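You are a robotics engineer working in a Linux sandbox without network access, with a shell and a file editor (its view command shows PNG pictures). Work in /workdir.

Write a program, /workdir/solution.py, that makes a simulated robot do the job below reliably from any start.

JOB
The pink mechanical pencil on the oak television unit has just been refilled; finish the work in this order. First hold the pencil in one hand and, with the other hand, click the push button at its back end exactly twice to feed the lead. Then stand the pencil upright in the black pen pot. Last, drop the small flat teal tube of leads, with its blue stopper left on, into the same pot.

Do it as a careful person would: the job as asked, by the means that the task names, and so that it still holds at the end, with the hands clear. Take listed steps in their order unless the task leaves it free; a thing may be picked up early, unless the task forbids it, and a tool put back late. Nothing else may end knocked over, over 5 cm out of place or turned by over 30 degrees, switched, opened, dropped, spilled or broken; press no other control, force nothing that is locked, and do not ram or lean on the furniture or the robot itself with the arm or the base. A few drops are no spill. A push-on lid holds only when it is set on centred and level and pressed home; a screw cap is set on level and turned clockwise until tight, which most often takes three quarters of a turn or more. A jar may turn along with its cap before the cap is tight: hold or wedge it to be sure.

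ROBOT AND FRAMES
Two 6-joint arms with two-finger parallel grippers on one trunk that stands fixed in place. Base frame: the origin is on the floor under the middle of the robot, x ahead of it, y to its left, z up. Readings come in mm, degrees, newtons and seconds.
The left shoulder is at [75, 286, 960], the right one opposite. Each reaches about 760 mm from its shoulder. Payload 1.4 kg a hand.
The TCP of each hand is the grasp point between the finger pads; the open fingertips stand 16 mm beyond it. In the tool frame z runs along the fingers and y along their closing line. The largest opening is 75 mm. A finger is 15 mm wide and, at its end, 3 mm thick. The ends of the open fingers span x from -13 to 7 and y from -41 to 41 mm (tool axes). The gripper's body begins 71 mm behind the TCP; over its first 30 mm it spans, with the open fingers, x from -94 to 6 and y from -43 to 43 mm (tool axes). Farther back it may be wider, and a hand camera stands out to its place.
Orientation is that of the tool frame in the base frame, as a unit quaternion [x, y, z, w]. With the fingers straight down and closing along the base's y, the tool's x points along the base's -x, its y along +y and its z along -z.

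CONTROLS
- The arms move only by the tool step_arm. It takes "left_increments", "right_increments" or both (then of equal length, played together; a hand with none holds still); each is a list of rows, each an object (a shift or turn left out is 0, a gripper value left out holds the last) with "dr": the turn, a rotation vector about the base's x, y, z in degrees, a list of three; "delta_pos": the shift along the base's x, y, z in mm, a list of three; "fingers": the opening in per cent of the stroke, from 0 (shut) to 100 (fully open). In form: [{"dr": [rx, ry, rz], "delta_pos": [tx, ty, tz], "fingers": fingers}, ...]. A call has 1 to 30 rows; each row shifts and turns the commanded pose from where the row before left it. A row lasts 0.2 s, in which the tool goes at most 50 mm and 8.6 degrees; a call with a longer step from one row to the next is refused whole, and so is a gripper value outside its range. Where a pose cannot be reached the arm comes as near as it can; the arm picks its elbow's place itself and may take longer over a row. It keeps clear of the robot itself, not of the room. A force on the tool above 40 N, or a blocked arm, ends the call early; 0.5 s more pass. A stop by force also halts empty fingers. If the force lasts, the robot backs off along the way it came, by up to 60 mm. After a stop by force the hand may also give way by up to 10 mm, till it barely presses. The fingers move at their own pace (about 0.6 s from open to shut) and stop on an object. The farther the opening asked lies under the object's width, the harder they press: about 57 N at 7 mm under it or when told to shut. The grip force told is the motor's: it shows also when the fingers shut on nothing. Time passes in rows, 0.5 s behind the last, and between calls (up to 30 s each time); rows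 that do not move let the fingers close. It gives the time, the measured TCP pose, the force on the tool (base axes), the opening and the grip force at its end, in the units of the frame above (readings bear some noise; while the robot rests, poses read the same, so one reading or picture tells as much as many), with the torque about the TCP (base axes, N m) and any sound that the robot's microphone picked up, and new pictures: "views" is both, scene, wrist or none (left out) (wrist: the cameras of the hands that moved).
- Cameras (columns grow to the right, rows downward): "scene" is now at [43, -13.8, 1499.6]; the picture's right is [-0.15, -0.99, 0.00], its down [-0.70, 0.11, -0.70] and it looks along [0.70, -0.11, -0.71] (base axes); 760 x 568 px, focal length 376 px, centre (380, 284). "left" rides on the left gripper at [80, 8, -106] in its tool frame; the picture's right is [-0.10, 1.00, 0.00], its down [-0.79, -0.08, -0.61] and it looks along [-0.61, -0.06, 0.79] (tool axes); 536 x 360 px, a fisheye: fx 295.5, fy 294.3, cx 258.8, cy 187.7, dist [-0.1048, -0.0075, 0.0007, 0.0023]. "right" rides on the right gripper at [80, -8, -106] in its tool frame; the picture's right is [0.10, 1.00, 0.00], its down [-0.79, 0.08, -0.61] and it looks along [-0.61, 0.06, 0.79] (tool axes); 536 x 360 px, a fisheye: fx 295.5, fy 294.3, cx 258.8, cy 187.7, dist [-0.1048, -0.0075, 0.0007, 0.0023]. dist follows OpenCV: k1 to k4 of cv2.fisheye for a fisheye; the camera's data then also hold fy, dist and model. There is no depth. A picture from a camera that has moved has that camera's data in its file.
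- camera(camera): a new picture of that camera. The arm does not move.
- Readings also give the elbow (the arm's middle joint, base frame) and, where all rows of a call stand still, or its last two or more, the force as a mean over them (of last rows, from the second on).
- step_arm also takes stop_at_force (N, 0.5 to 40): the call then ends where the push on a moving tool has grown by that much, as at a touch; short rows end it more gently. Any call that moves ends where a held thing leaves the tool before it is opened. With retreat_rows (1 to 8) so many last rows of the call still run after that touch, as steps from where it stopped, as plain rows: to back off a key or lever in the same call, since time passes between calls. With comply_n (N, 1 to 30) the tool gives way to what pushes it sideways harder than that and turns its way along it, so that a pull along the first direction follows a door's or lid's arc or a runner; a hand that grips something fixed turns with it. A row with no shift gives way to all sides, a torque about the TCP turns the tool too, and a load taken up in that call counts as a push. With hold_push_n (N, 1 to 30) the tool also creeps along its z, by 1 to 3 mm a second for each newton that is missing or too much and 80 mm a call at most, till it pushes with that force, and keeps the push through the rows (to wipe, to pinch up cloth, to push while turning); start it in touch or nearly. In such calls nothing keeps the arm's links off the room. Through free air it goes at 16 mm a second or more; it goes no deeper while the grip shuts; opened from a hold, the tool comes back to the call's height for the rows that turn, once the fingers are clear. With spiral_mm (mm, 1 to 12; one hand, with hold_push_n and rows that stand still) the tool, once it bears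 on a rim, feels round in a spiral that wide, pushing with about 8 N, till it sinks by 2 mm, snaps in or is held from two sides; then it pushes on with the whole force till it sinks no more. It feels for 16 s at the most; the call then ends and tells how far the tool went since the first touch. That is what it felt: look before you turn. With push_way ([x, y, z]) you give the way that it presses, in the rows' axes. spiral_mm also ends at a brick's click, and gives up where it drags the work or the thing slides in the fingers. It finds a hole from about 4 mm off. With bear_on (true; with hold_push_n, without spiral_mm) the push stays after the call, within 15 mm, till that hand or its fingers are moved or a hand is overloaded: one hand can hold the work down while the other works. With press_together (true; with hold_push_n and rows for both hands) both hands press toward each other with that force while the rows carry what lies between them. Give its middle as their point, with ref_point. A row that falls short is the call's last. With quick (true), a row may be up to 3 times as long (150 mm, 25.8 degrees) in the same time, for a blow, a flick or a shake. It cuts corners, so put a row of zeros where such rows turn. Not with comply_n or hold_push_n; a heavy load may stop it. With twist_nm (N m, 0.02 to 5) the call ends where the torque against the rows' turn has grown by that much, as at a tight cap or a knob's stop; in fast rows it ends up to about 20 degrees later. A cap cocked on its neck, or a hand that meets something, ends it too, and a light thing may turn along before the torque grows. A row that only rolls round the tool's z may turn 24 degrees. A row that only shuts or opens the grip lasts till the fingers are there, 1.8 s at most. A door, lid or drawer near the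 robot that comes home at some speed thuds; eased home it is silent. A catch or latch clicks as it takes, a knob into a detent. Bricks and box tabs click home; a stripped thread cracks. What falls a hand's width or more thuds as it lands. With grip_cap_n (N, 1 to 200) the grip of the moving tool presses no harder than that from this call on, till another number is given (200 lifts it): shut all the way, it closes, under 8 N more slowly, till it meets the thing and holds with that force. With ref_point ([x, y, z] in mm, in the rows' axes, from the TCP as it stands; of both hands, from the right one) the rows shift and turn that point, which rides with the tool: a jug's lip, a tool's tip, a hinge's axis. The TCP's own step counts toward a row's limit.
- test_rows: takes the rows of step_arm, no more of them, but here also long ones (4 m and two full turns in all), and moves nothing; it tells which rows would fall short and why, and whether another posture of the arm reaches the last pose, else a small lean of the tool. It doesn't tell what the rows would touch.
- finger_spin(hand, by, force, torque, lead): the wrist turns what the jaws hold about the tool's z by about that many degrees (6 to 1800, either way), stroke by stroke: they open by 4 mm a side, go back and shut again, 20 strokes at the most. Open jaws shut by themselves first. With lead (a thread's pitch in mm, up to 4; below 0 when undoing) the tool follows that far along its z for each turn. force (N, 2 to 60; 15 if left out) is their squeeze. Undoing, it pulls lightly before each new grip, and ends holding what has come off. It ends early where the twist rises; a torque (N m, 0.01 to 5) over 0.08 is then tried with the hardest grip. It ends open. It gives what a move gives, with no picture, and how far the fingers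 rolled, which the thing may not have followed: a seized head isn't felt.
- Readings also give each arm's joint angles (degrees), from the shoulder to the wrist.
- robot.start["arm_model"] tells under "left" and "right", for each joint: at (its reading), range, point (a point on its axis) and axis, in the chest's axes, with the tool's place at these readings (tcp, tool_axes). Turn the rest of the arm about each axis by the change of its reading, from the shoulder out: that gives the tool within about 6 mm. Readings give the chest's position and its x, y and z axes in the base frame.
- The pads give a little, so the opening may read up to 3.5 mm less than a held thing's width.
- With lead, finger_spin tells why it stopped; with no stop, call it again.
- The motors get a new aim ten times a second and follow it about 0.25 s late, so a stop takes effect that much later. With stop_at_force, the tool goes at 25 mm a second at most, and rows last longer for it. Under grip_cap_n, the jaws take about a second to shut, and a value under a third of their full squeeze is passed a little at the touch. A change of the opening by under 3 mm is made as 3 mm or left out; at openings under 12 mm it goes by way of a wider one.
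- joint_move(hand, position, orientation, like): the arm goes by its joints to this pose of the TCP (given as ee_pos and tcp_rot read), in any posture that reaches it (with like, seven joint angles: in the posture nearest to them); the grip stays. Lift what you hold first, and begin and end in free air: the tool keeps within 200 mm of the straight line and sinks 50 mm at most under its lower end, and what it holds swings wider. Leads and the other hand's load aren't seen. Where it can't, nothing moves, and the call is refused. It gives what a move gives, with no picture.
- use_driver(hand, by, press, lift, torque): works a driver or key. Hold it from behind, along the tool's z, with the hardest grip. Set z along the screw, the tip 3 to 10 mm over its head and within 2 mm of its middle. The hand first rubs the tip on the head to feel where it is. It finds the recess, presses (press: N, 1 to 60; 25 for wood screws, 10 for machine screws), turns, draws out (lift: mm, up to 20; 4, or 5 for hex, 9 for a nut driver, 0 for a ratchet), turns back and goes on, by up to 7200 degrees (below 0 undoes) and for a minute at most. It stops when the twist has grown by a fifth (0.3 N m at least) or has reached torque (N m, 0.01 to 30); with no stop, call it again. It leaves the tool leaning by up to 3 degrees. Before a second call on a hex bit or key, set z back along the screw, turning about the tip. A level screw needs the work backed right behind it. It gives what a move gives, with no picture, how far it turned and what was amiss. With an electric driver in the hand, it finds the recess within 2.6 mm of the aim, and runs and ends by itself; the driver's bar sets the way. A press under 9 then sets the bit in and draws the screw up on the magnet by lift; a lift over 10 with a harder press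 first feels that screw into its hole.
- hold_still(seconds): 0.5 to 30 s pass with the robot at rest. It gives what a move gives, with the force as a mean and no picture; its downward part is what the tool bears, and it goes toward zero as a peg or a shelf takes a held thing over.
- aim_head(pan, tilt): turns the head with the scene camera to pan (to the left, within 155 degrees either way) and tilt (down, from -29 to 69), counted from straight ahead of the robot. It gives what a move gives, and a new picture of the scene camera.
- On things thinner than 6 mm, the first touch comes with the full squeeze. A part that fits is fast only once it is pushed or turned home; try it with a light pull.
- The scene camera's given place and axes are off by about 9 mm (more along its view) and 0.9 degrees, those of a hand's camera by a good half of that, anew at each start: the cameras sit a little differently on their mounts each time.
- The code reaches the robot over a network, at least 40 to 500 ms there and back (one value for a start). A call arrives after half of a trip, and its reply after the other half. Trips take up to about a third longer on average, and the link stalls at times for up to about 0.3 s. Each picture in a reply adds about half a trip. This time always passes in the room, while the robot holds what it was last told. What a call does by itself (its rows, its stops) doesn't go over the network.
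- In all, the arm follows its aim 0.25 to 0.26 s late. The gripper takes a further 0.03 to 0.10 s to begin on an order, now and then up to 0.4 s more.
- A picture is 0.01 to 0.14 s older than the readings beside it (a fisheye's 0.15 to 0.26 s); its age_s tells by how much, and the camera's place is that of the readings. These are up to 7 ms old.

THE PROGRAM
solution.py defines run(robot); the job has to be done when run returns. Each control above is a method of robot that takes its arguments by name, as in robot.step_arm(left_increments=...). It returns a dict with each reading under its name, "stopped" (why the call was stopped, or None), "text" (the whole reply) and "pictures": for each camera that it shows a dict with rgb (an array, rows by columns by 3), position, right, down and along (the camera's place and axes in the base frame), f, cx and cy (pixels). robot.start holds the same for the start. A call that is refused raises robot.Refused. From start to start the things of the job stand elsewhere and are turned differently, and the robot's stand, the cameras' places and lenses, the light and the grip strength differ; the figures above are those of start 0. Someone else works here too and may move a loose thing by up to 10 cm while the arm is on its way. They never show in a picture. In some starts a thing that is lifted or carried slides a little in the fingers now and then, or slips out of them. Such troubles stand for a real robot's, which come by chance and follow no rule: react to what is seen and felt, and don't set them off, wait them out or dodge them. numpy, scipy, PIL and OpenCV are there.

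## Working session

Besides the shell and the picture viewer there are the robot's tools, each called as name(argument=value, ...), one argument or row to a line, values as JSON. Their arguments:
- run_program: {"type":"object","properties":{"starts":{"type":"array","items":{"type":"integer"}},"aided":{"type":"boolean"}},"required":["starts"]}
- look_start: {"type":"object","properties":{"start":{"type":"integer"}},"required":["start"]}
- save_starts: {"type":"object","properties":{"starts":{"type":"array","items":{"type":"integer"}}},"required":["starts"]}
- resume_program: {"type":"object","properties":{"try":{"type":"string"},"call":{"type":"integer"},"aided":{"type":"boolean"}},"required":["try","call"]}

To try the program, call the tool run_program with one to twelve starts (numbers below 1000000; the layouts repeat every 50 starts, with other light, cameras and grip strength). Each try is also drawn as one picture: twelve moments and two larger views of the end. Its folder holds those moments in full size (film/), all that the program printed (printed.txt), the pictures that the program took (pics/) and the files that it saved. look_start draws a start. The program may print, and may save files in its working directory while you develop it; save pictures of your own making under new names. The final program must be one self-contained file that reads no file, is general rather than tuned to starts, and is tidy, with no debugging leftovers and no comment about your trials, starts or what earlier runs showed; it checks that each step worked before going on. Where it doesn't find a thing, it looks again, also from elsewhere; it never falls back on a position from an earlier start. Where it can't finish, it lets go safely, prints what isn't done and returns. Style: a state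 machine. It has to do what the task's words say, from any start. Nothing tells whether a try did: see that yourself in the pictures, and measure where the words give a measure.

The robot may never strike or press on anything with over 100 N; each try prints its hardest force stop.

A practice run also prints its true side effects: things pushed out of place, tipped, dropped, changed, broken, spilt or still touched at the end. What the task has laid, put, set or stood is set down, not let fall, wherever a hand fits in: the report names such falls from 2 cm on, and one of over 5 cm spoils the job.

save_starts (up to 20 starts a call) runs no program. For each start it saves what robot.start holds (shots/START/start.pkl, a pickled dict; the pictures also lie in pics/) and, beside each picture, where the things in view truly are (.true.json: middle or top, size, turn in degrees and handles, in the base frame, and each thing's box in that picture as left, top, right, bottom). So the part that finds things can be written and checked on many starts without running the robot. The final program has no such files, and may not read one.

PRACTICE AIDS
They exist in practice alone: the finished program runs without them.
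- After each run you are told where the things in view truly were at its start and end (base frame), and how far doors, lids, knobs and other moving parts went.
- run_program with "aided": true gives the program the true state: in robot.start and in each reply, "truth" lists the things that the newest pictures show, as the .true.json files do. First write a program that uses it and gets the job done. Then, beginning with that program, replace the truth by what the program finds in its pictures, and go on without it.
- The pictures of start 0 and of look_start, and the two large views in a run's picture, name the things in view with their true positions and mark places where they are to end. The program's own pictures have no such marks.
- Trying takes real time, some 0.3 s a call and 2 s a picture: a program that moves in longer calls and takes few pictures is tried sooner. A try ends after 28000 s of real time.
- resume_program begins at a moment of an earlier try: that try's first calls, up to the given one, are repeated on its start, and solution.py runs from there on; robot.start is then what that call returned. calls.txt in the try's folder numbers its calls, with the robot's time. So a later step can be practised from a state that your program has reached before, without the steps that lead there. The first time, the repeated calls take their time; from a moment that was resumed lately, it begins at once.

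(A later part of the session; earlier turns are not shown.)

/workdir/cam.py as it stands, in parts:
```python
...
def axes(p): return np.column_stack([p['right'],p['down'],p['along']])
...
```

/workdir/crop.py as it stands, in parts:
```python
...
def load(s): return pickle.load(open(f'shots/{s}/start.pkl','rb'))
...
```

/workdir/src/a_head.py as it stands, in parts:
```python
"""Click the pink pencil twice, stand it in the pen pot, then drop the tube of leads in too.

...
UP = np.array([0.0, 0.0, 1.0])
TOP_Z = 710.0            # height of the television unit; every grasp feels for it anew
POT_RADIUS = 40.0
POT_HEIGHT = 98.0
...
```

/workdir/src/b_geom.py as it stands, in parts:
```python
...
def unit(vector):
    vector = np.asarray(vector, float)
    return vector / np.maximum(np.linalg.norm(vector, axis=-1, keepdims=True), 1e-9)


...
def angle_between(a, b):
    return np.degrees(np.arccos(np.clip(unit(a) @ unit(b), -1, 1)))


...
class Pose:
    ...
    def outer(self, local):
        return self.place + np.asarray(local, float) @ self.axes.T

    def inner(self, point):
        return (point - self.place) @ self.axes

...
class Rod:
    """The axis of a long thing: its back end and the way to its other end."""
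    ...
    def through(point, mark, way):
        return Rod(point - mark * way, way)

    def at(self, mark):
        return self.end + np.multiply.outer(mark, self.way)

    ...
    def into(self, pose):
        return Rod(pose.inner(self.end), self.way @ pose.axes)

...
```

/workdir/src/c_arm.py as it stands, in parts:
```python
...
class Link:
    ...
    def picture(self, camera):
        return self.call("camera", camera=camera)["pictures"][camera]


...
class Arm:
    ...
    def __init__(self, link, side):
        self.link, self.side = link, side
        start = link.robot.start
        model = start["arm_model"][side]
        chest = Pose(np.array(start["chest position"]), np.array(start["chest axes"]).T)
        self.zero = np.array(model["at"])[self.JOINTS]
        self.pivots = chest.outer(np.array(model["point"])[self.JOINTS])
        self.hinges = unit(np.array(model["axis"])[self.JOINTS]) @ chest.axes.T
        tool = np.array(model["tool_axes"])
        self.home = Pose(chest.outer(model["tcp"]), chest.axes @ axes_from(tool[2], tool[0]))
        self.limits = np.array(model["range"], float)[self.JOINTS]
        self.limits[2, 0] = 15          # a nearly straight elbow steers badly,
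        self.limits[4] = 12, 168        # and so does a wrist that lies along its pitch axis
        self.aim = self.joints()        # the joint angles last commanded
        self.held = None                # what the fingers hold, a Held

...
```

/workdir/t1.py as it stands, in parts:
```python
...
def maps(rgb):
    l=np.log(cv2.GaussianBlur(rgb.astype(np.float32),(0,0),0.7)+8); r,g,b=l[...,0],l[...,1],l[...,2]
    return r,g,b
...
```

View /workdir/v/a.png

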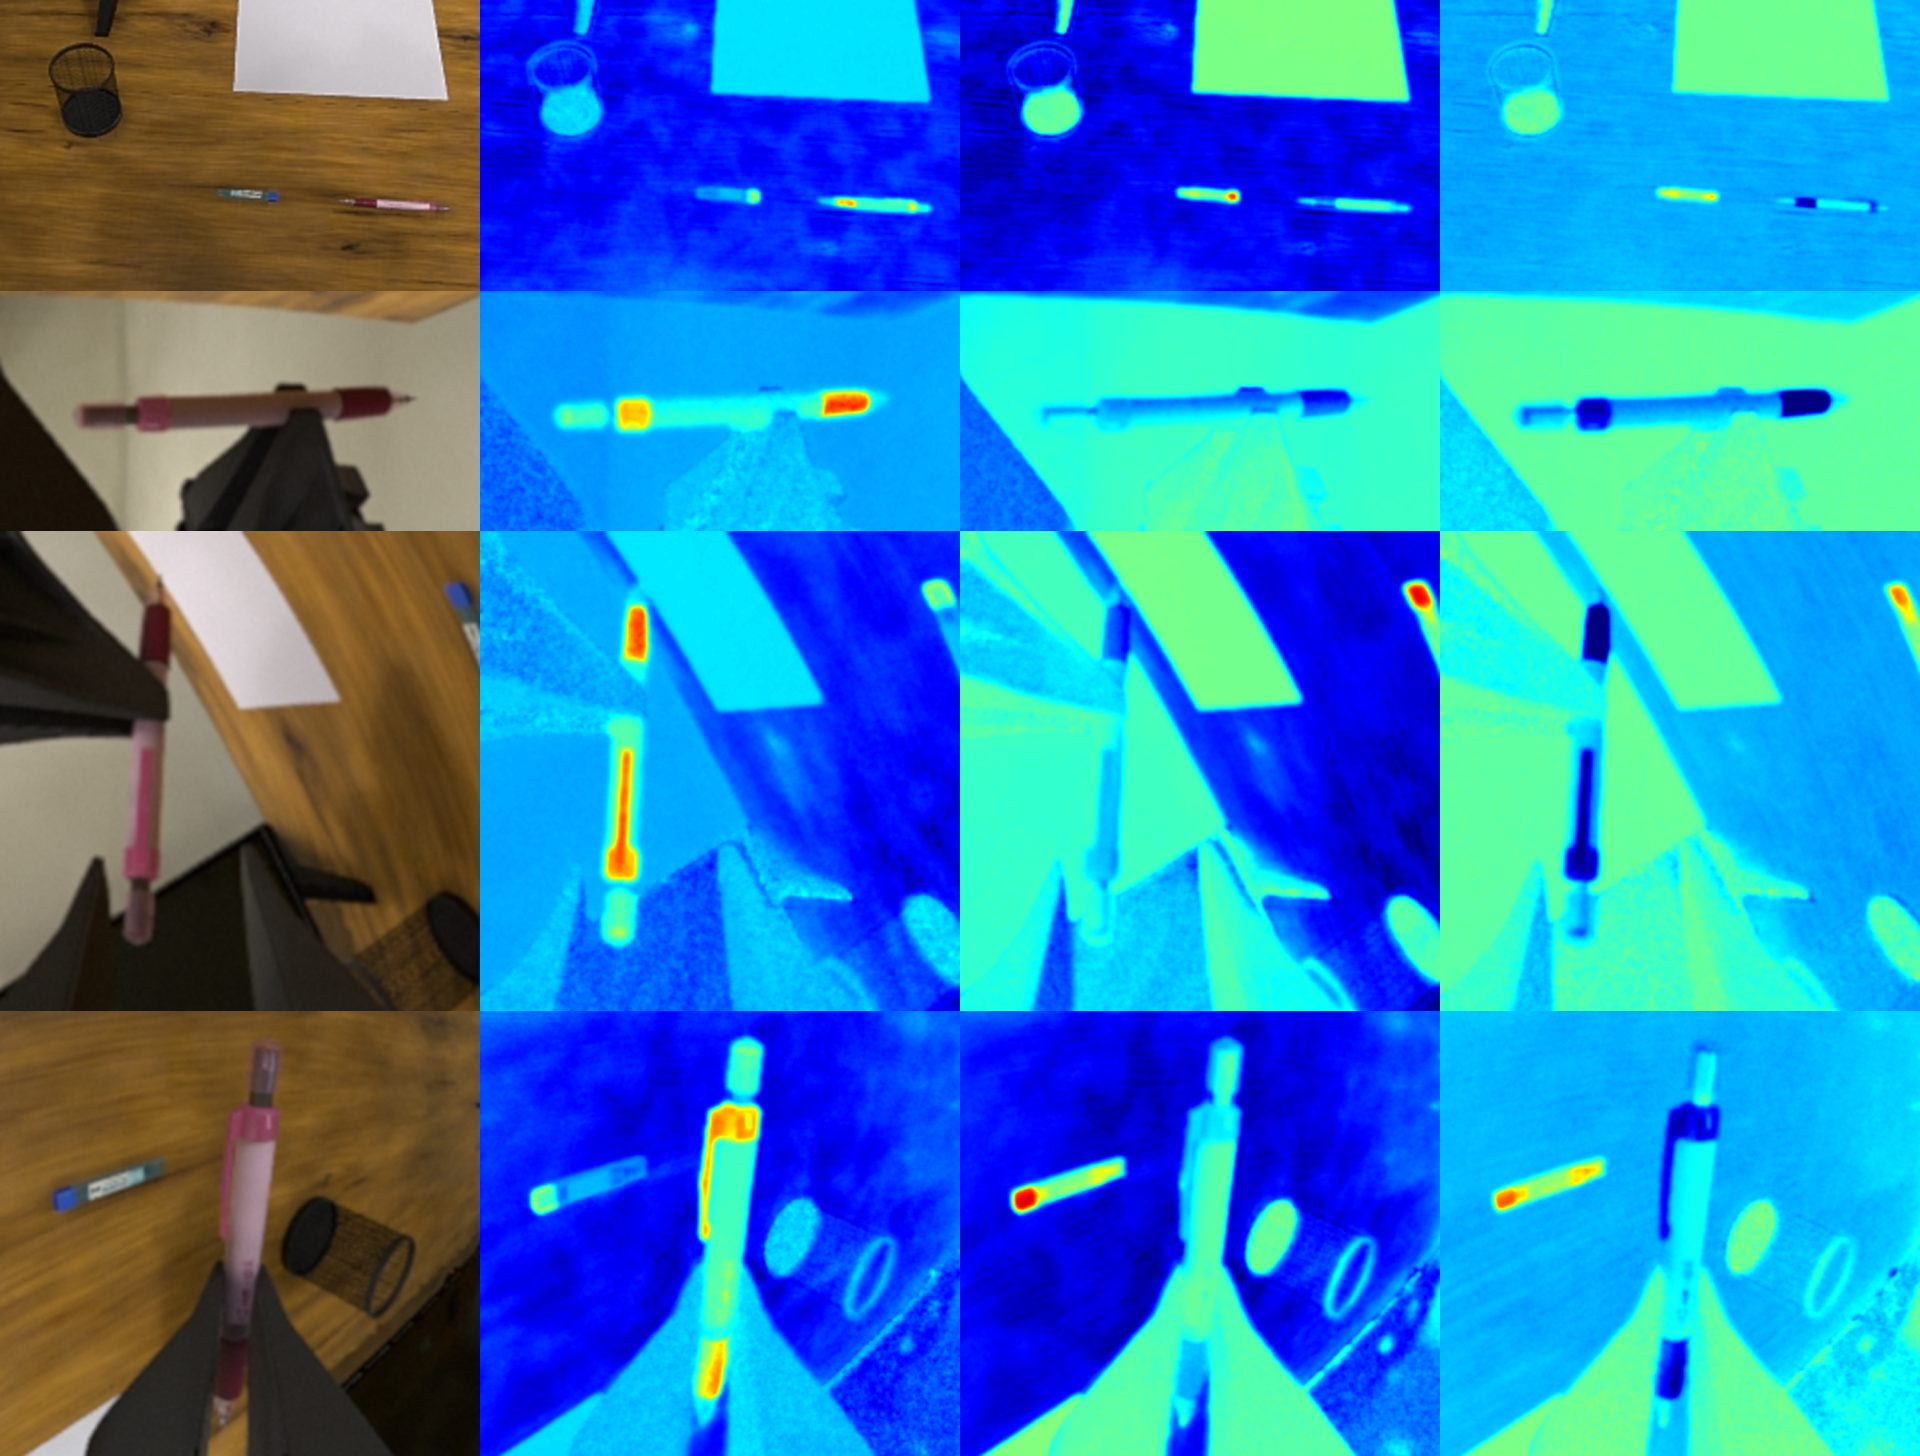

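```bash
cd /workdir && cat > src/d_sight.py <<'E'


# ------------------------------------------------------------------------------------- sight

def ramp(values, low, high):
    return np.clip((values - low) / (high - low), 0, 1)


class View:
    """A picture, its camera, and the colour maps in which the things stand out."""

    def __init__(self, picture):
        self.camera = Pose(np.array(picture["position"], float),
                           np.column_stack([picture["right"], picture["down"], picture["along"]]))
        self.focal = np.array([picture["f"], picture.get("fy", picture["f"])])
        self.centre = np.array([picture["cx"], picture["cy"]])
        angles = np.linspace(0, 1.35, 400)
        if picture.get("model") == "fisheye":
            radii = angles * np.polyval([*picture["dist"][::-1], 1], angles ** 2)
        else:
            radii = np.tan(angles)
        self.lens = angles, radii

        smooth = cv2.GaussianBlur(picture["rgb"].astype(np.float32), (0, 0), 0.7)
        red, green, blue = np.log(smooth + 8).transpose(2, 0, 1)
        magenta = red + blue - 2 * green
        wood = (red - blue > 0.6) & (magenta < -0.2)
        shade = np.percentile(red[wood] if wood.sum() > 2000 else red, 60) - red
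        self.maps = {
            "magenta": ramp(magenta, 0.3, 1.1) * ramp(red - green, 0.1, 0.4),
            "pink": ramp(magenta, -0.2, 0.3) * ramp(red - green, 0.03, 0.18),
            "blue": ramp(blue - red, 0.2, 1.0),
            "teal": ramp(green - red, -0.25, 0.15),
            "dark": ramp(shade, -0.1, 0.9),
            "black": ramp(shade, 0.2, 0.7) * ramp(blue - red, -0.8, -0.25),
        }

    def pixels(self, points):
        local = self.camera.inner(points)
        across = np.hypot(local[..., 0], local[..., 1]) + 1e-9
        radius = np.interp(np.arctan2(across, local[..., 2]), *self.lens, right=99)
        return self.centre + self.focal * local[..., :2] * (radius / across)[..., None]

    def rays(self, pixels):
        flat = (pixels - self.centre) / self.focal
        angle = np.interp(np.linalg.norm(flat, axis=-1), *self.lens[::-1])[..., None]
        return np.concatenate([unit(flat) * np.sin(angle), np.cos(angle)], -1) @ self.camera.axes.T

    def sample(self, colour, points):
        """The map's values at an array of rows of points; NaN outside the picture."""
        return cv2.remap(self.maps[colour], self.pixels(points).astype(np.float32), None,
                         cv2.INTER_LINEAR, borderValue=np.nan)


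@dataclass
class Edge:
    """Pairs of points just inside and just outside the border of a coloured part.

    The points are given as: along the thing's axis, sideways as the camera sees it, and
    toward the camera.
    """
    colour: str
    weight: float
    inside: np.ndarray
    outside: np.ndarray

    @staticmethod
    def across(colour, weight, border, outward, steps):
        return Edge(colour, weight, np.vstack([border - step * outward for step in steps]),
                    np.vstack([border + step * outward for step in steps]))

    @staticmethod
    def flanks(colour, weight, first, last, radius):
        sides = np.repeat([[0, -1, 0], [0, 1, 0]], 6, axis=0)
        border = np.outer(np.tile(np.linspace(first, last, 6), 2), [1, 0, 0]) + radius * sides
        return Edge.across(colour, weight, border, sides, (1.5, 4))

    @staticmethod
    def end(colour, weight, mark, facing, height):
        border = np.array([[mark, side, height] for side in (-2, 0, 2)])
        return Edge.across(colour, weight, border, np.array([facing, 0, 0]), (1.2, 2.5, 5))

    @staticmethod
    def circle(colour, weight, mark, radius, steps):
        angles = np.radians(np.arange(7.5, 360, 15))
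        spokes = np.column_stack([0 * angles, np.sin(angles), np.cos(angles)])
        outward = unit(spokes + np.outer(np.cos(angles), [1, 0, 0]))
        return Edge.across(colour, weight, radius * spokes + [mark, 0, 0], outward, steps)

    @staticmethod
    def ring(colour, weight, mark, radius, width):
        middle = Edge.circle(colour, weight, mark, radius, (0, 0))
        beside = Edge.circle(colour, weight, mark, radius, (-width, width))
        return Edge(colour, weight, middle.inside, beside.outside)


@dataclass(eq=False)
class Kind:
    name: str
    length: float
    radius: float
    beacons: tuple          # colour and mark of the patches that a search starts from
    edges: tuple
    least_match: float
    least_gap: float = 3.0  # fingers that have shut farther than this are empty

    def match(self, view, middles, ways):
        """How well the picture shows this thing at each of the given poses, from 0 to 1."""
        sideways = unit(np.cross(ways, view.camera.place - middles))
        frames = np.stack([ways, sideways, np.cross(sideways, ways)], axis=1)
        ends = (middles - ways * self.length / 2)[:, None]
        total = 0
        for edge in self.edges:
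            contrast = (view.sample(edge.colour, ends + edge.inside @ frames)
                        - view.sample(edge.colour, ends + edge.outside @ frames))
            total = total + edge.weight * np.nan_to_num(contrast).mean(axis=1)
        return total / sum(edge.weight for edge in self.edges)


PENCIL = Kind("pencil", 140, 5.5, (("magenta", 107), ("magenta", 21.5)), (
    Edge.flanks("magenta", 1, 19.5, 24, 5.7), Edge.flanks("magenta", 1.5, 97, 118, 5.3),
    Edge.flanks("pink", 1, 28, 90, 5.2), Edge.flanks("pink", 0.5, 3, 12, 4),
    Edge.end("pink", 0.5, 0, -1, 2), Edge.end("magenta", 1, 17.5, -1, 5),
    Edge.end("magenta", 0.6, 25.7, 1, 5), Edge.end("magenta", 0.6, 93, -1, 5),
    Edge.end("magenta", 1, 121, 1, 4.5)), 0.3)
TUBE = Kind("tube of leads", 75, 6, (("blue", 5.5),), (
    Edge.flanks("blue", 1, 2, 9, 6), Edge.flanks("teal", 1.5, 14, 72, 6),
    Edge.end("blue", 1, 0, -1, 2), Edge.end("blue", 0.5, 11, 1, 3),
    Edge.end("teal", 1, 75, 1, 2)), 0.3)
POT = Kind("pen pot", POT_HEIGHT, POT_RADIUS, (("black", POT_HEIGHT),), (
    Edge.ring("dark", 1.5, 2, 39.5, 5), Edge.circle("black", 1, 96, 39.5, (2, 6)),
    Edge.flanks("dark", 0.5, 20, 70, 40)), 0.3)


@dataclass
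class Guess:
    """Where a thing is expected: its pose, and how far off that may be along some axes."""
    rod: Rod
    shift: tuple            # spread of its middle
    swing: tuple            # spread of its way, in radians
    axes: np.ndarray

    @staticmethod
    def lying(kind):
        return Guess(Rod(np.array([480, 0, TOP_Z + 4]), np.zeros(3)),
                     (500, 600, 10), (1e3, 1e3, 0.05), np.eye(3))

    @staticmethod
    def standing():
        return Guess(Rod(np.array([550, 200, TOP_Z + POT_HEIGHT]), -UP),
                     (300, 400, 12), (0.05, 0.05, 1), np.eye(3))

    def surprise(self, kind, middles, ways):
        shift = (middles - self.rod.at(kind.length / 2)) @ self.axes / self.shift
        swing = (ways - self.rod.way) @ self.axes / self.swing
        return (shift ** 2).sum(axis=1) + (swing ** 2).sum(axis=1)


def first_poses(view, kind, guess, random):
    """Poses that agree with the guess and put a beacon of the thing on a patch of its colour."""
    count = 5000 // len(kind.beacons)
    for colour, mark in kind.beacons:
        strength = view.maps[colour]
        patch = (strength > 0.3).astype(np.uint8)
        _, labels, stats, _ = cv2.connectedComponentsWithStats(patch)
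        rows, columns = np.nonzero(patch)
        if not len(rows):
            continue
        rays = view.rays(np.column_stack([columns, rows]))
        scaled = rays @ guess.axes / guess.shift
        offset = (guess.rod.at(mark) - view.camera.place) @ guess.axes / guess.shift
        depths = np.maximum(scaled @ offset / (scaled ** 2).sum(axis=1), 40)
        misses = ((scaled * depths[:, None] - offset) ** 2).sum(axis=1)
        areas = stats[labels[rows, columns], cv2.CC_STAT_AREA]
        odds = strength[rows, columns] ** 2 / areas ** 0.75 * np.exp(-misses / 8) + 1e-12
        picks = random.choice(len(rows), count, p=odds / odds.sum())
        depths = depths[picks] + random.normal(size=count) / np.linalg.norm(scaled[picks], axis=1)
        ways = unit(guess.rod.way + random.normal(size=(count, 3)) * guess.swing @ guess.axes.T)
        middles = view.camera.place + rays[picks] * depths[:, None] + (kind.length / 2 - mark) * ways
        yield np.hstack([middles, 40 * ways])


def locate(view, kind, guess):
    """The thing's axis where the picture shows it, else None."""
    random = np.random.default_rng(0)

    def merit(poses):
        middles, ways = poses[:, :3], unit(poses[:, 3:])
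        return kind.match(view, middles, ways) - 0.006 * guess.surprise(kind, middles, ways)

    def refine(pose):
        spread = np.eye(6) * 9
        for _ in range(25):
            poses = random.multivariate_normal(pose, spread, 200)
            poses[:, 3:] = 40 * unit(poses[:, 3:])
            best = poses[np.argsort(-merit(poses))[:30]]
            spread = 0.4 * spread + 0.6 * (best - pose).T @ (best - pose) / len(best)
            pose = best.mean(axis=0)
        return pose

    poses = np.vstack([np.zeros((0, 6)), *first_poses(view, kind, guess, random)])
    if not len(poses):
        return None
    poses, refined = poses[np.argsort(-merit(poses))], []
    while len(poses) and len(refined) < 4:
        refined.append(refine(poses[0]))
        poses = poses[np.linalg.norm(poses - poses[0], axis=1) > 25]
    refined = np.array(refined)
    merits = merit(refined)
    best = refined[merits.argmax()]
    locate.last = merits, refined
    if merits.max() < kind.least_match:
        return None
    return Rod.through(best[:3], kind.length / 2, unit(best[3:]))
E
cat > vis.py <<'E'
import pickle,time,sys
exec(''.join(open(f'/workdir/src/{n}.py').read() for n in ('a_head','b_geom','c_arm','d_sight')))
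np.set_printoptions(precision=2,suppress=True,linewidth=200)
def draw(p,view,kind,rod,sc=2,im=None):
    if im is None: im=cv2.resize(cv2.cvtColor(p['rgb'],cv2.COLOR_RGB2BGR),None,fx=sc,fy=sc,interpolation=cv2.INTER_CUBIC)
    if rod is None: return im
    s=unit(np.cross(rod.way,view.camera.place-rod.end)); F=np.array([rod.way,s,np.cross(s,rod.way)])
    for e in kind.edges:
        pts=(e.inside+e.outside)/2 if kind is not POT or e.colour=='black' else e.inside
        for u in view.pixels(rod.end+pts@F): cv2.circle(im,tuple(np.round(((u+0.5)*sc-0.5)*8).astype(int).tolist()),7,(0,255,0),-1,cv2.LINE_AA,3)
    return im
def mont(ims,cols,out='/workdir/v/a.png'):
    H=max(i.shape[0] for i in ims);W=max(i.shape[1] for i in ims)
    ims=[cv2.copyMakeBorder(i,0,H-i.shape[0],0,W-i.shape[1],0) for i in ims]
    while len(ims)%cols: ims.append(np.zeros_like(ims[0]))
    cv2.imwrite(out,np.vstack([np.hstack(ims[i:i+cols]) for i in range(0,len(ims),cols)]))
def crop(im,view,pts,sc,size=(480,480)):
    c=view.pixels(np.array(pts,float)).mean(0)*sc
    return cv2.getRectSubPix(im,size,tuple(map(float,c)))
E
cat > t2.py <<'E'
from vis import *
P=pickle.load(open('runs/010_start0/pics.pkl','rb'))
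ims=[]
def tpen(T):
    b=np.array(T['pink pencil button']['handles'][0],float); return Rod(b,unit(np.array(T['mechanical pencil']['centre'])-b))
def go(i,kind,mode,sc=2):
    tag,c,p,hands,T,gaps=P[i]; v=View(p)
    g={'lying':lambda:Guess.lying(kind),'pot':Guess.standing,'near':lambda:Guess(tpen(T),(15,)*3,(0.1,)*3,np.eye(3))}[mode]()
    t=time.time(); r=locate(v,kind,g); t=time.time()-t
    true=np.array(T[{PENCIL:'mechanical pencil',TUBE:'lead tube',POT:'pen pot'}[kind]]['centre'],float)
    s=f'{i} {tag} {kind.name} {t:.1f}s {locate.last[0]}'
    if r:
        s+=f" err {r.at({PENCIL:79,TUBE:39.5,POT:49}[kind])-true} way {r.way}"
        if c!='scene': h=r.into(Pose(*hands[c])); s+=f' tool {h.end} {h.way}'
    print(s); ims.append(crop(draw(p,v,kind,r,sc),v,[true],sc))
go(0,PENCIL,'lying',6); go(0,TUBE,'lying',6); go(0,POT,'pot',6)
for i in (2,3,4): go(i,PENCIL,'lying')
for i in (5,7,8,11,18,19,20,24): go(i,PENCIL,'near')
for i in (25,29,31,19): go(i,POT,'pot')
go(6,TUBE,'lying',3); go(19,TUBE,'lying',3)
mont(ims,5)
E
python3 t2.py
```

```text
0 survey pencil 0.5s [0.35 0.35 0.3  0.35] err [  8.34   8.29 -11.41] way [-0.05  1.    0.06]
0 survey tube of leads 0.3s [0.48 0.48 0.26 0.25] err [  9.42   7.72 -12.46] way [ 0.01  1.   -0.01]
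0 survey pen pot 0.5s [0.49 0.49 0.49 0.11] err [ 17.84  11.51 -26.67] way [ 0.04  0.02 -1.  ]
2 hoverR pencil 0.6s [0.73 0.41 0.41 0.34] err [ -0.06  -5.17 -15.02] way [-0.08  1.   -0.04] tool [80.98 -5.52 91.24] [-0.99  0.09  0.06]
3 nearR pencil 0.6s [0.8  0.52 0.43 0.41] err [  2.05  -3.43 -12.64] way [-0.08  1.   -0.05] tool [75.62 -7.75 43.35] [-1.    0.08  0.05]
4 touchR pencil 0.6s [0.8  0.41 0.52 0.33] err [  2.71  -1.19 -11.34] way [-0.08  0.99 -0.06] tool [ 73.6  -10.08  16.82] [-0.99  0.08  0.07]
5 heldR pencil 0.6s [0.73 0.73 0.73 0.73] err [  2.2   -0.18 -11.13] way [-0.01  1.   -0.06] tool [73.69 -0.09 17.  ] [-1.    0.01  0.07]
7 click0 pencil 0.5s [0.54 0.54 0.54 0.21] err [  3.12 -28.5   20.23] way [ 0.99 -0.11  0.05] tool [-30.    38.8   67.31] [-0.11  0.99  0.04]
8 click1 pencil 0.6s [0.59 0.59 0.59 0.23] err [  2.6  -28.42  18.21] way [ 0.99 -0.08  0.06] tool [-29.36  28.6    9.94] [-0.1   0.99  0.01]
11 back pencil 0.5s [0.56 0.56 0.28 0.56] err [  1.33 -27.65  19.94] way [ 0.99 -0.09  0.08] tool [-34.43  34.89  10.9 ] [-0.13  0.99  0.01]
18 take0 pencil 0.5s [0.6 0.6 0.6 0.4] err [3.03 0.94 7.75] way [ 0.5  -0.65 -0.57] tool [-23.71 -10.76  59.45] [0.62 0.1  0.78]
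19 take1 pencil 0.6s [0.64 0.64 0.64 0.42] err [2.38 4.16 6.59] way [ 0.51 -0.64 -0.57] tool [-26.09  -8.1   14.08] [0.61 0.1  0.79]
20 take2 pencil 0.6s [0.69 0.69 0.41 0.69] err [1.66 4.65 5.7 ] way [ 0.52 -0.63 -0.57] tool [-24.72  -6.54 -22.78] [0.59 0.11 0.8 ]
24 heldL pencil 0.6s [0.82 0.82 0.51 0.37] err [1.68 3.64 5.7 ] way [ 0.52 -0.7  -0.49] tool [-26.25   2.64 -22.67] [0.62 0.02 0.78]
25 pot0 pen pot 0.5s [0.48 0.48 0.26 0.12] err [19.19  5.23  6.24] way [ 0.08  0.05 -1.  ] tool [ -2.83   5.24 167.51] [0.58 0.06 0.81]
29 pot3 pen pot 0.5s [0.45 0.45 0.23 0.29] err [12.33  6.3   4.02] way [ 0.06  0.05 -1.  ] tool [13.71  1.   17.39] [0.61 0.06 0.79]
31 pot5 pen pot 0.4s [0.45 0.12 0.19 0.11] err [14.88  8.02  5.48] way [ 0.05  0.03 -1.  ] tool [30.75  3.24 88.84] [0.61 0.04 0.79]
19 take1 pen pot 0.4s [0.33 0.33 0.33 0.33] err [24.93 15.87 20.05] way [ 0.08  0.07 -0.99] tool [-242.43  134.45  165.23] [0.29 0.88 0.39]
6 presentR tube of leads 0.3s [0.76 0.76 0.46 0.45] err [ -0.53  -2.56 -18.3 ] way [-0.02  1.   -0.06] tool [-23.04 -95.67 127.62] [0.03 0.67 0.74]
19 take1 tube of leads 0.3s [0.76 0.76 0.76 0.44] err [11.95 10.97  4.65] way [0.05 1.   0.04] tool [ 62.86 140.93 137.04] [-0.9   0.41 -0.16]
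```

View /workdir/v/a.png

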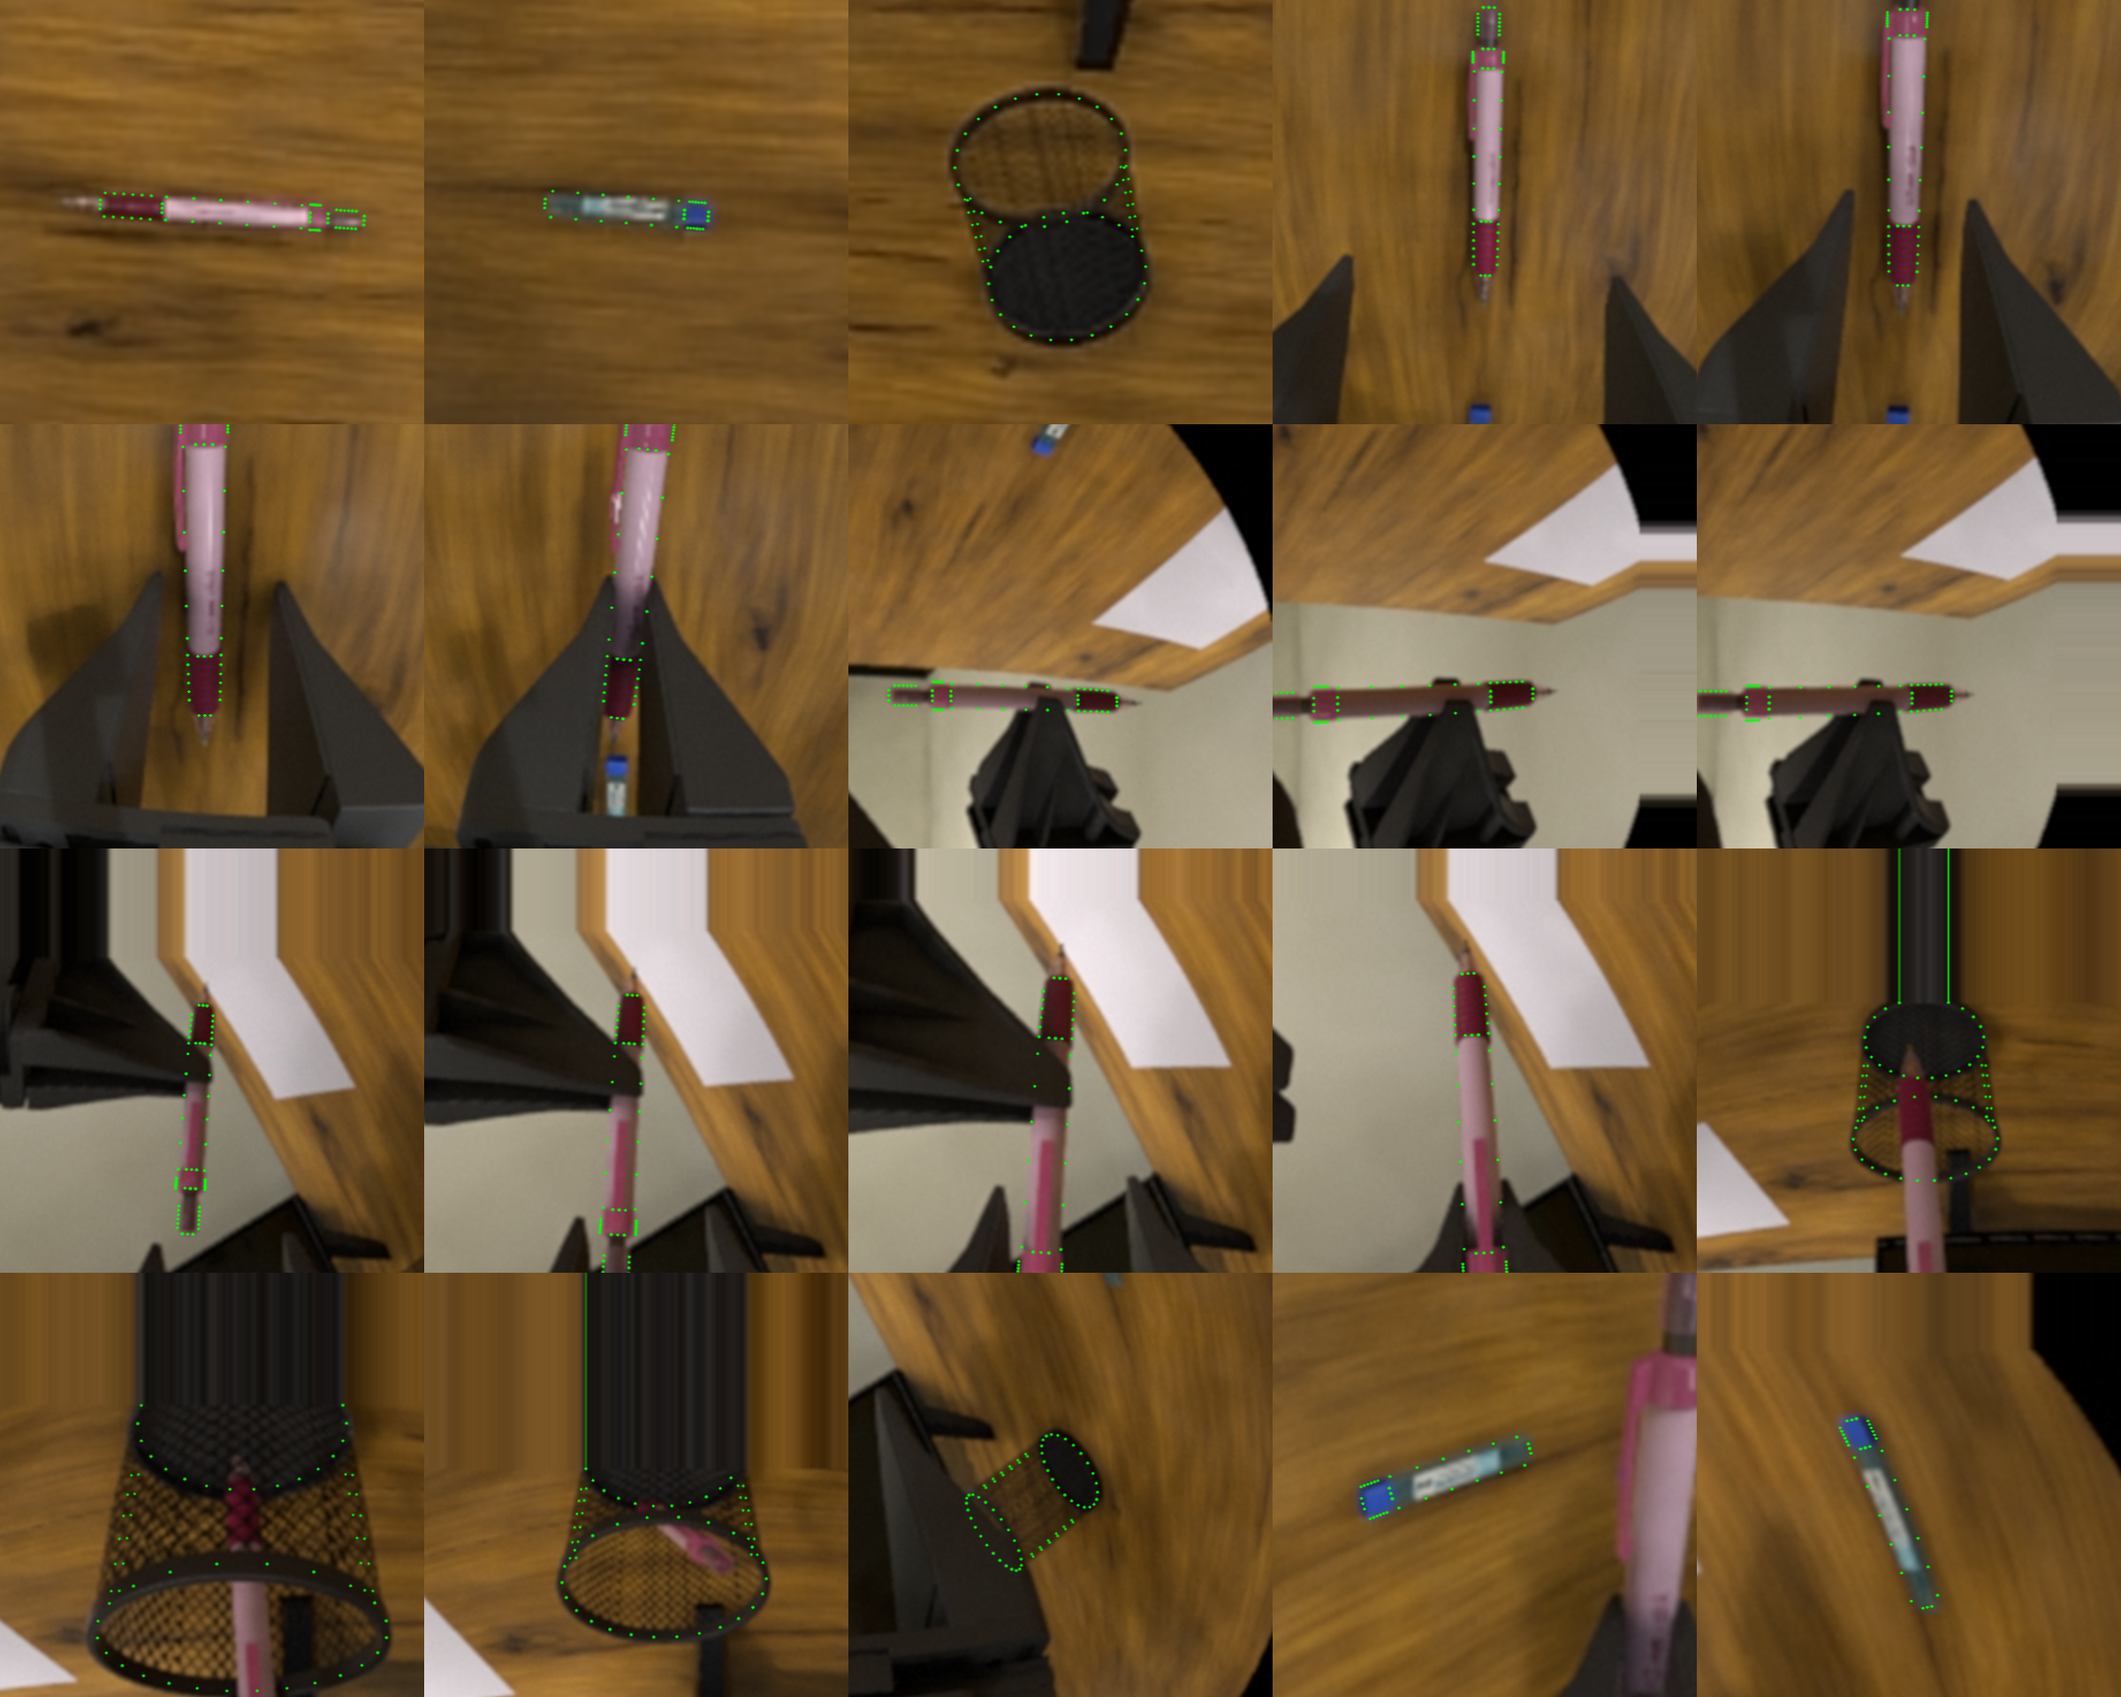

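```bash
cd /workdir && cat > t3.py <<'E'
from vis import *
import json
from multiprocessing import Pool
cv2.setNumThreads(1)
NAME={PENCIL:'mechanical pencil',TUBE:'lead tube',POT:'pen pot'}; MID={PENCIL:79,TUBE:39.5,POT:49}
def one(s):
    st=pickle.load(open(f'shots/{s}/start.pkl','rb')); out=[]; T={}
    for c in ('scene','left','right'):
        for t in json.load(open(f'shots/{s}/pics/000_{c}.true.json'))['things']: T[t['name']]=t
    for c in ('scene','left','right'):
        p=st['pictures'][c]; v=View(p)
        for k in (PENCIL,TUBE,POT):
            if NAME[k] not in T: continue
            true=np.array(T[NAME[k]]['centre'],float); u=v.pixels(true)
            if not(20<u[0]<p['rgb'].shape[1]-20 and 20<u[1]<p['rgb'].shape[0]-20): continue
            g=Guess.standing() if k is POT else Guess.lying(k); g.shift=(500,500,60)
            r=locate(v,k,g)
            if r is None: out.append((s,c,k.name,None)); continue
            m=r.at(MID[k]); out.append((s,c,k.name,locate.last[0].max(),np.linalg.norm(m-v.camera.place)/np.linalg.norm(true-v.camera.place),np.linalg.norm(true-v.camera.place),angle_between(m-v.camera.place,true-v.camera.place),*r.way))
    return out
if __name__=='__main__':
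    R=sum(Pool(2).map(one,range(50)),[])
    for c in ('scene','left','right'):
        for k in (PENCIL,TUBE,POT):
            a=[r for r in R if r[1]==c and r[2]==k.name]; f=np.array([r[3:] for r in a if r[3] is not None])
            if len(f)==0: continue
            f=f[f[:,3]<8]
            print(c,k.name,len(a),len(f),'score',np.percentile(f[:,0],[10,50,90]),'ratio',np.round(np.percentile(f[:,1],[10,50,90])*100-100,1),'dist',np.median(f[:,2]).round(),'ang',np.median(f[:,3]).round(1),'way',np.median(f[:,4:],0),'flipped',(f[:,5]<-0.5).sum())
E
OMP_NUM_THREADS=1 python3 t3.py
```

```text
scene pencil 50 30 score [0.33 0.4  0.46] ratio [4.3 5.4 7.2] dist 909.0 ang 0.7 way [-0.  1. -0.] flipped 0
scene tube of leads 50 47 score [0.32 0.43 0.56] ratio [-2.8  4.8  7.3] dist 908.0 ang 0.8 way [0.01 1.   0.  ] flipped 0
scene pen pot 50 2 score [0.34 0.34 0.35] ratio [1.1 1.9 2.7] dist 926.0 ang 0.6 way [ 0.05  0.03 -1.  ] flipped 0
left pencil 50 25 score [0.36 0.42 0.47] ratio [3.4 5.9 8.7] dist 532.0 ang 2.5 way [ 0.02  1.   -0.01] flipped 0
left tube of leads 50 49 score [0.55 0.64 0.68] ratio [2.4 4.3 6.6] dist 494.0 ang 2.1 way [ 0.02  1.   -0.  ] flipped 0
left pen pot 50 31 score [0.33 0.52 0.61] ratio [0.4 2.9 5. ] dist 514.0 ang 2.0 way [ 0.03 -0.01 -1.  ] flipped 0
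right pencil 50 48 score [0.36 0.56 0.63] ratio [1.7 4.  6.3] dist 505.0 ang 1.6 way [ 0.02  1.   -0.01] flipped 1
right tube of leads 50 33 score [0.35 0.52 0.66] ratio [-0.   3.8  7.5] dist 546.0 ang 2.5 way [-0.01  1.    0.01] flipped 0
right pen pot 50 24 score [0.34 0.42 0.53] ratio [2.5 5.1 6.8] dist 657.0 ang 2.2 way [ 0.01  0.03 -1.  ] flipped 0
```

```bash
cd /workdir && cat > t4.py <<'E'
from t3 import *
def two(s):
    st=pickle.load(open(f'shots/{s}/start.pkl','rb')); out=[]; T={}
    for c in ('scene','left','right'):
        for t in json.load(open(f'shots/{s}/pics/000_{c}.true.json'))['things']: T[t['name']]=t
    for c,k in (('right',PENCIL),('left',TUBE),('left',POT),('scene',PENCIL),('scene',TUBE)):
        p=st['pictures'][c]; v=View(p)
        if NAME[k] not in T: continue
        true=np.array(T[NAME[k]]['centre'],float)
        g=Guess.standing() if k is POT else Guess.lying(k); g.shift=(500,500,60)
        r=locate(v,k,g)
        if r is None or locate.last[0].max()<(0.5 if c!='scene' else 0.38) : continue
        m=r.at(MID[k]); d=m-v.camera.place
        if angle_between(d,true-v.camera.place)>7: continue
        m=v.camera.place+unit(d)*np.linalg.norm(true-v.camera.place)
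        side=unit(np.cross(r.way,-d))
        S,A=np.meshgrid(np.arange(-100,100,0.125),np.arange(-12,12,0.125) if k is not POT else np.arange(-50,50,0.125))
        uv=v.pixels(m+S[...,None]*r.way+A[...,None]*side).astype(np.float32)
        out.append((c,k.name,cv2.remap(p['rgb'],uv,None,cv2.INTER_CUBIC).astype(np.float32),(m-true)@r.way))
    return out
if __name__=='__main__':
    R=sum(Pool(2).map(two,range(50)),[]); ims=[]
    for key in sorted({r[:2] for r in R}):
        a=[r for r in R if r[:2]==key]; im=np.clip(np.mean([r[2] for r in a],0)*1.5,0,255).astype(np.uint8)[...,::-1].copy()
        print(key,len(a),np.mean([r[3] for r in a]))
        for s in range(-100,100,5):
            cv2.line(im,((s+100)*8,0),((s+100)*8,14 if s%10==0 else 7),(0,255,0))
            if s%10==0: cv2.putText(im,str(s),((s+100)*8-10,28),0,0.4,(0,255,0))
        if key[1]=='pen pot':
            for s in range(-50,50,5): cv2.line(im,(380,(s+50)*8),(394 if s%10==0 else 387,(s+50)*8),(0,255,0))
        ims.append(im)
    cv2.imwrite('v/a.png',np.vstack(ims))
E
OMP_NUM_THREADS=1 python3 t4.py
```

```text
('left', 'pen pot') 16 4.806590593448092
('left', 'tube of leads') 46 -3.5495681706894713
('right', 'pencil') 34 3.734698059424618
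('scene', 'pencil') 16 0.812656167691407
('scene', 'tube of leads') 32 2.6975402304997793
```

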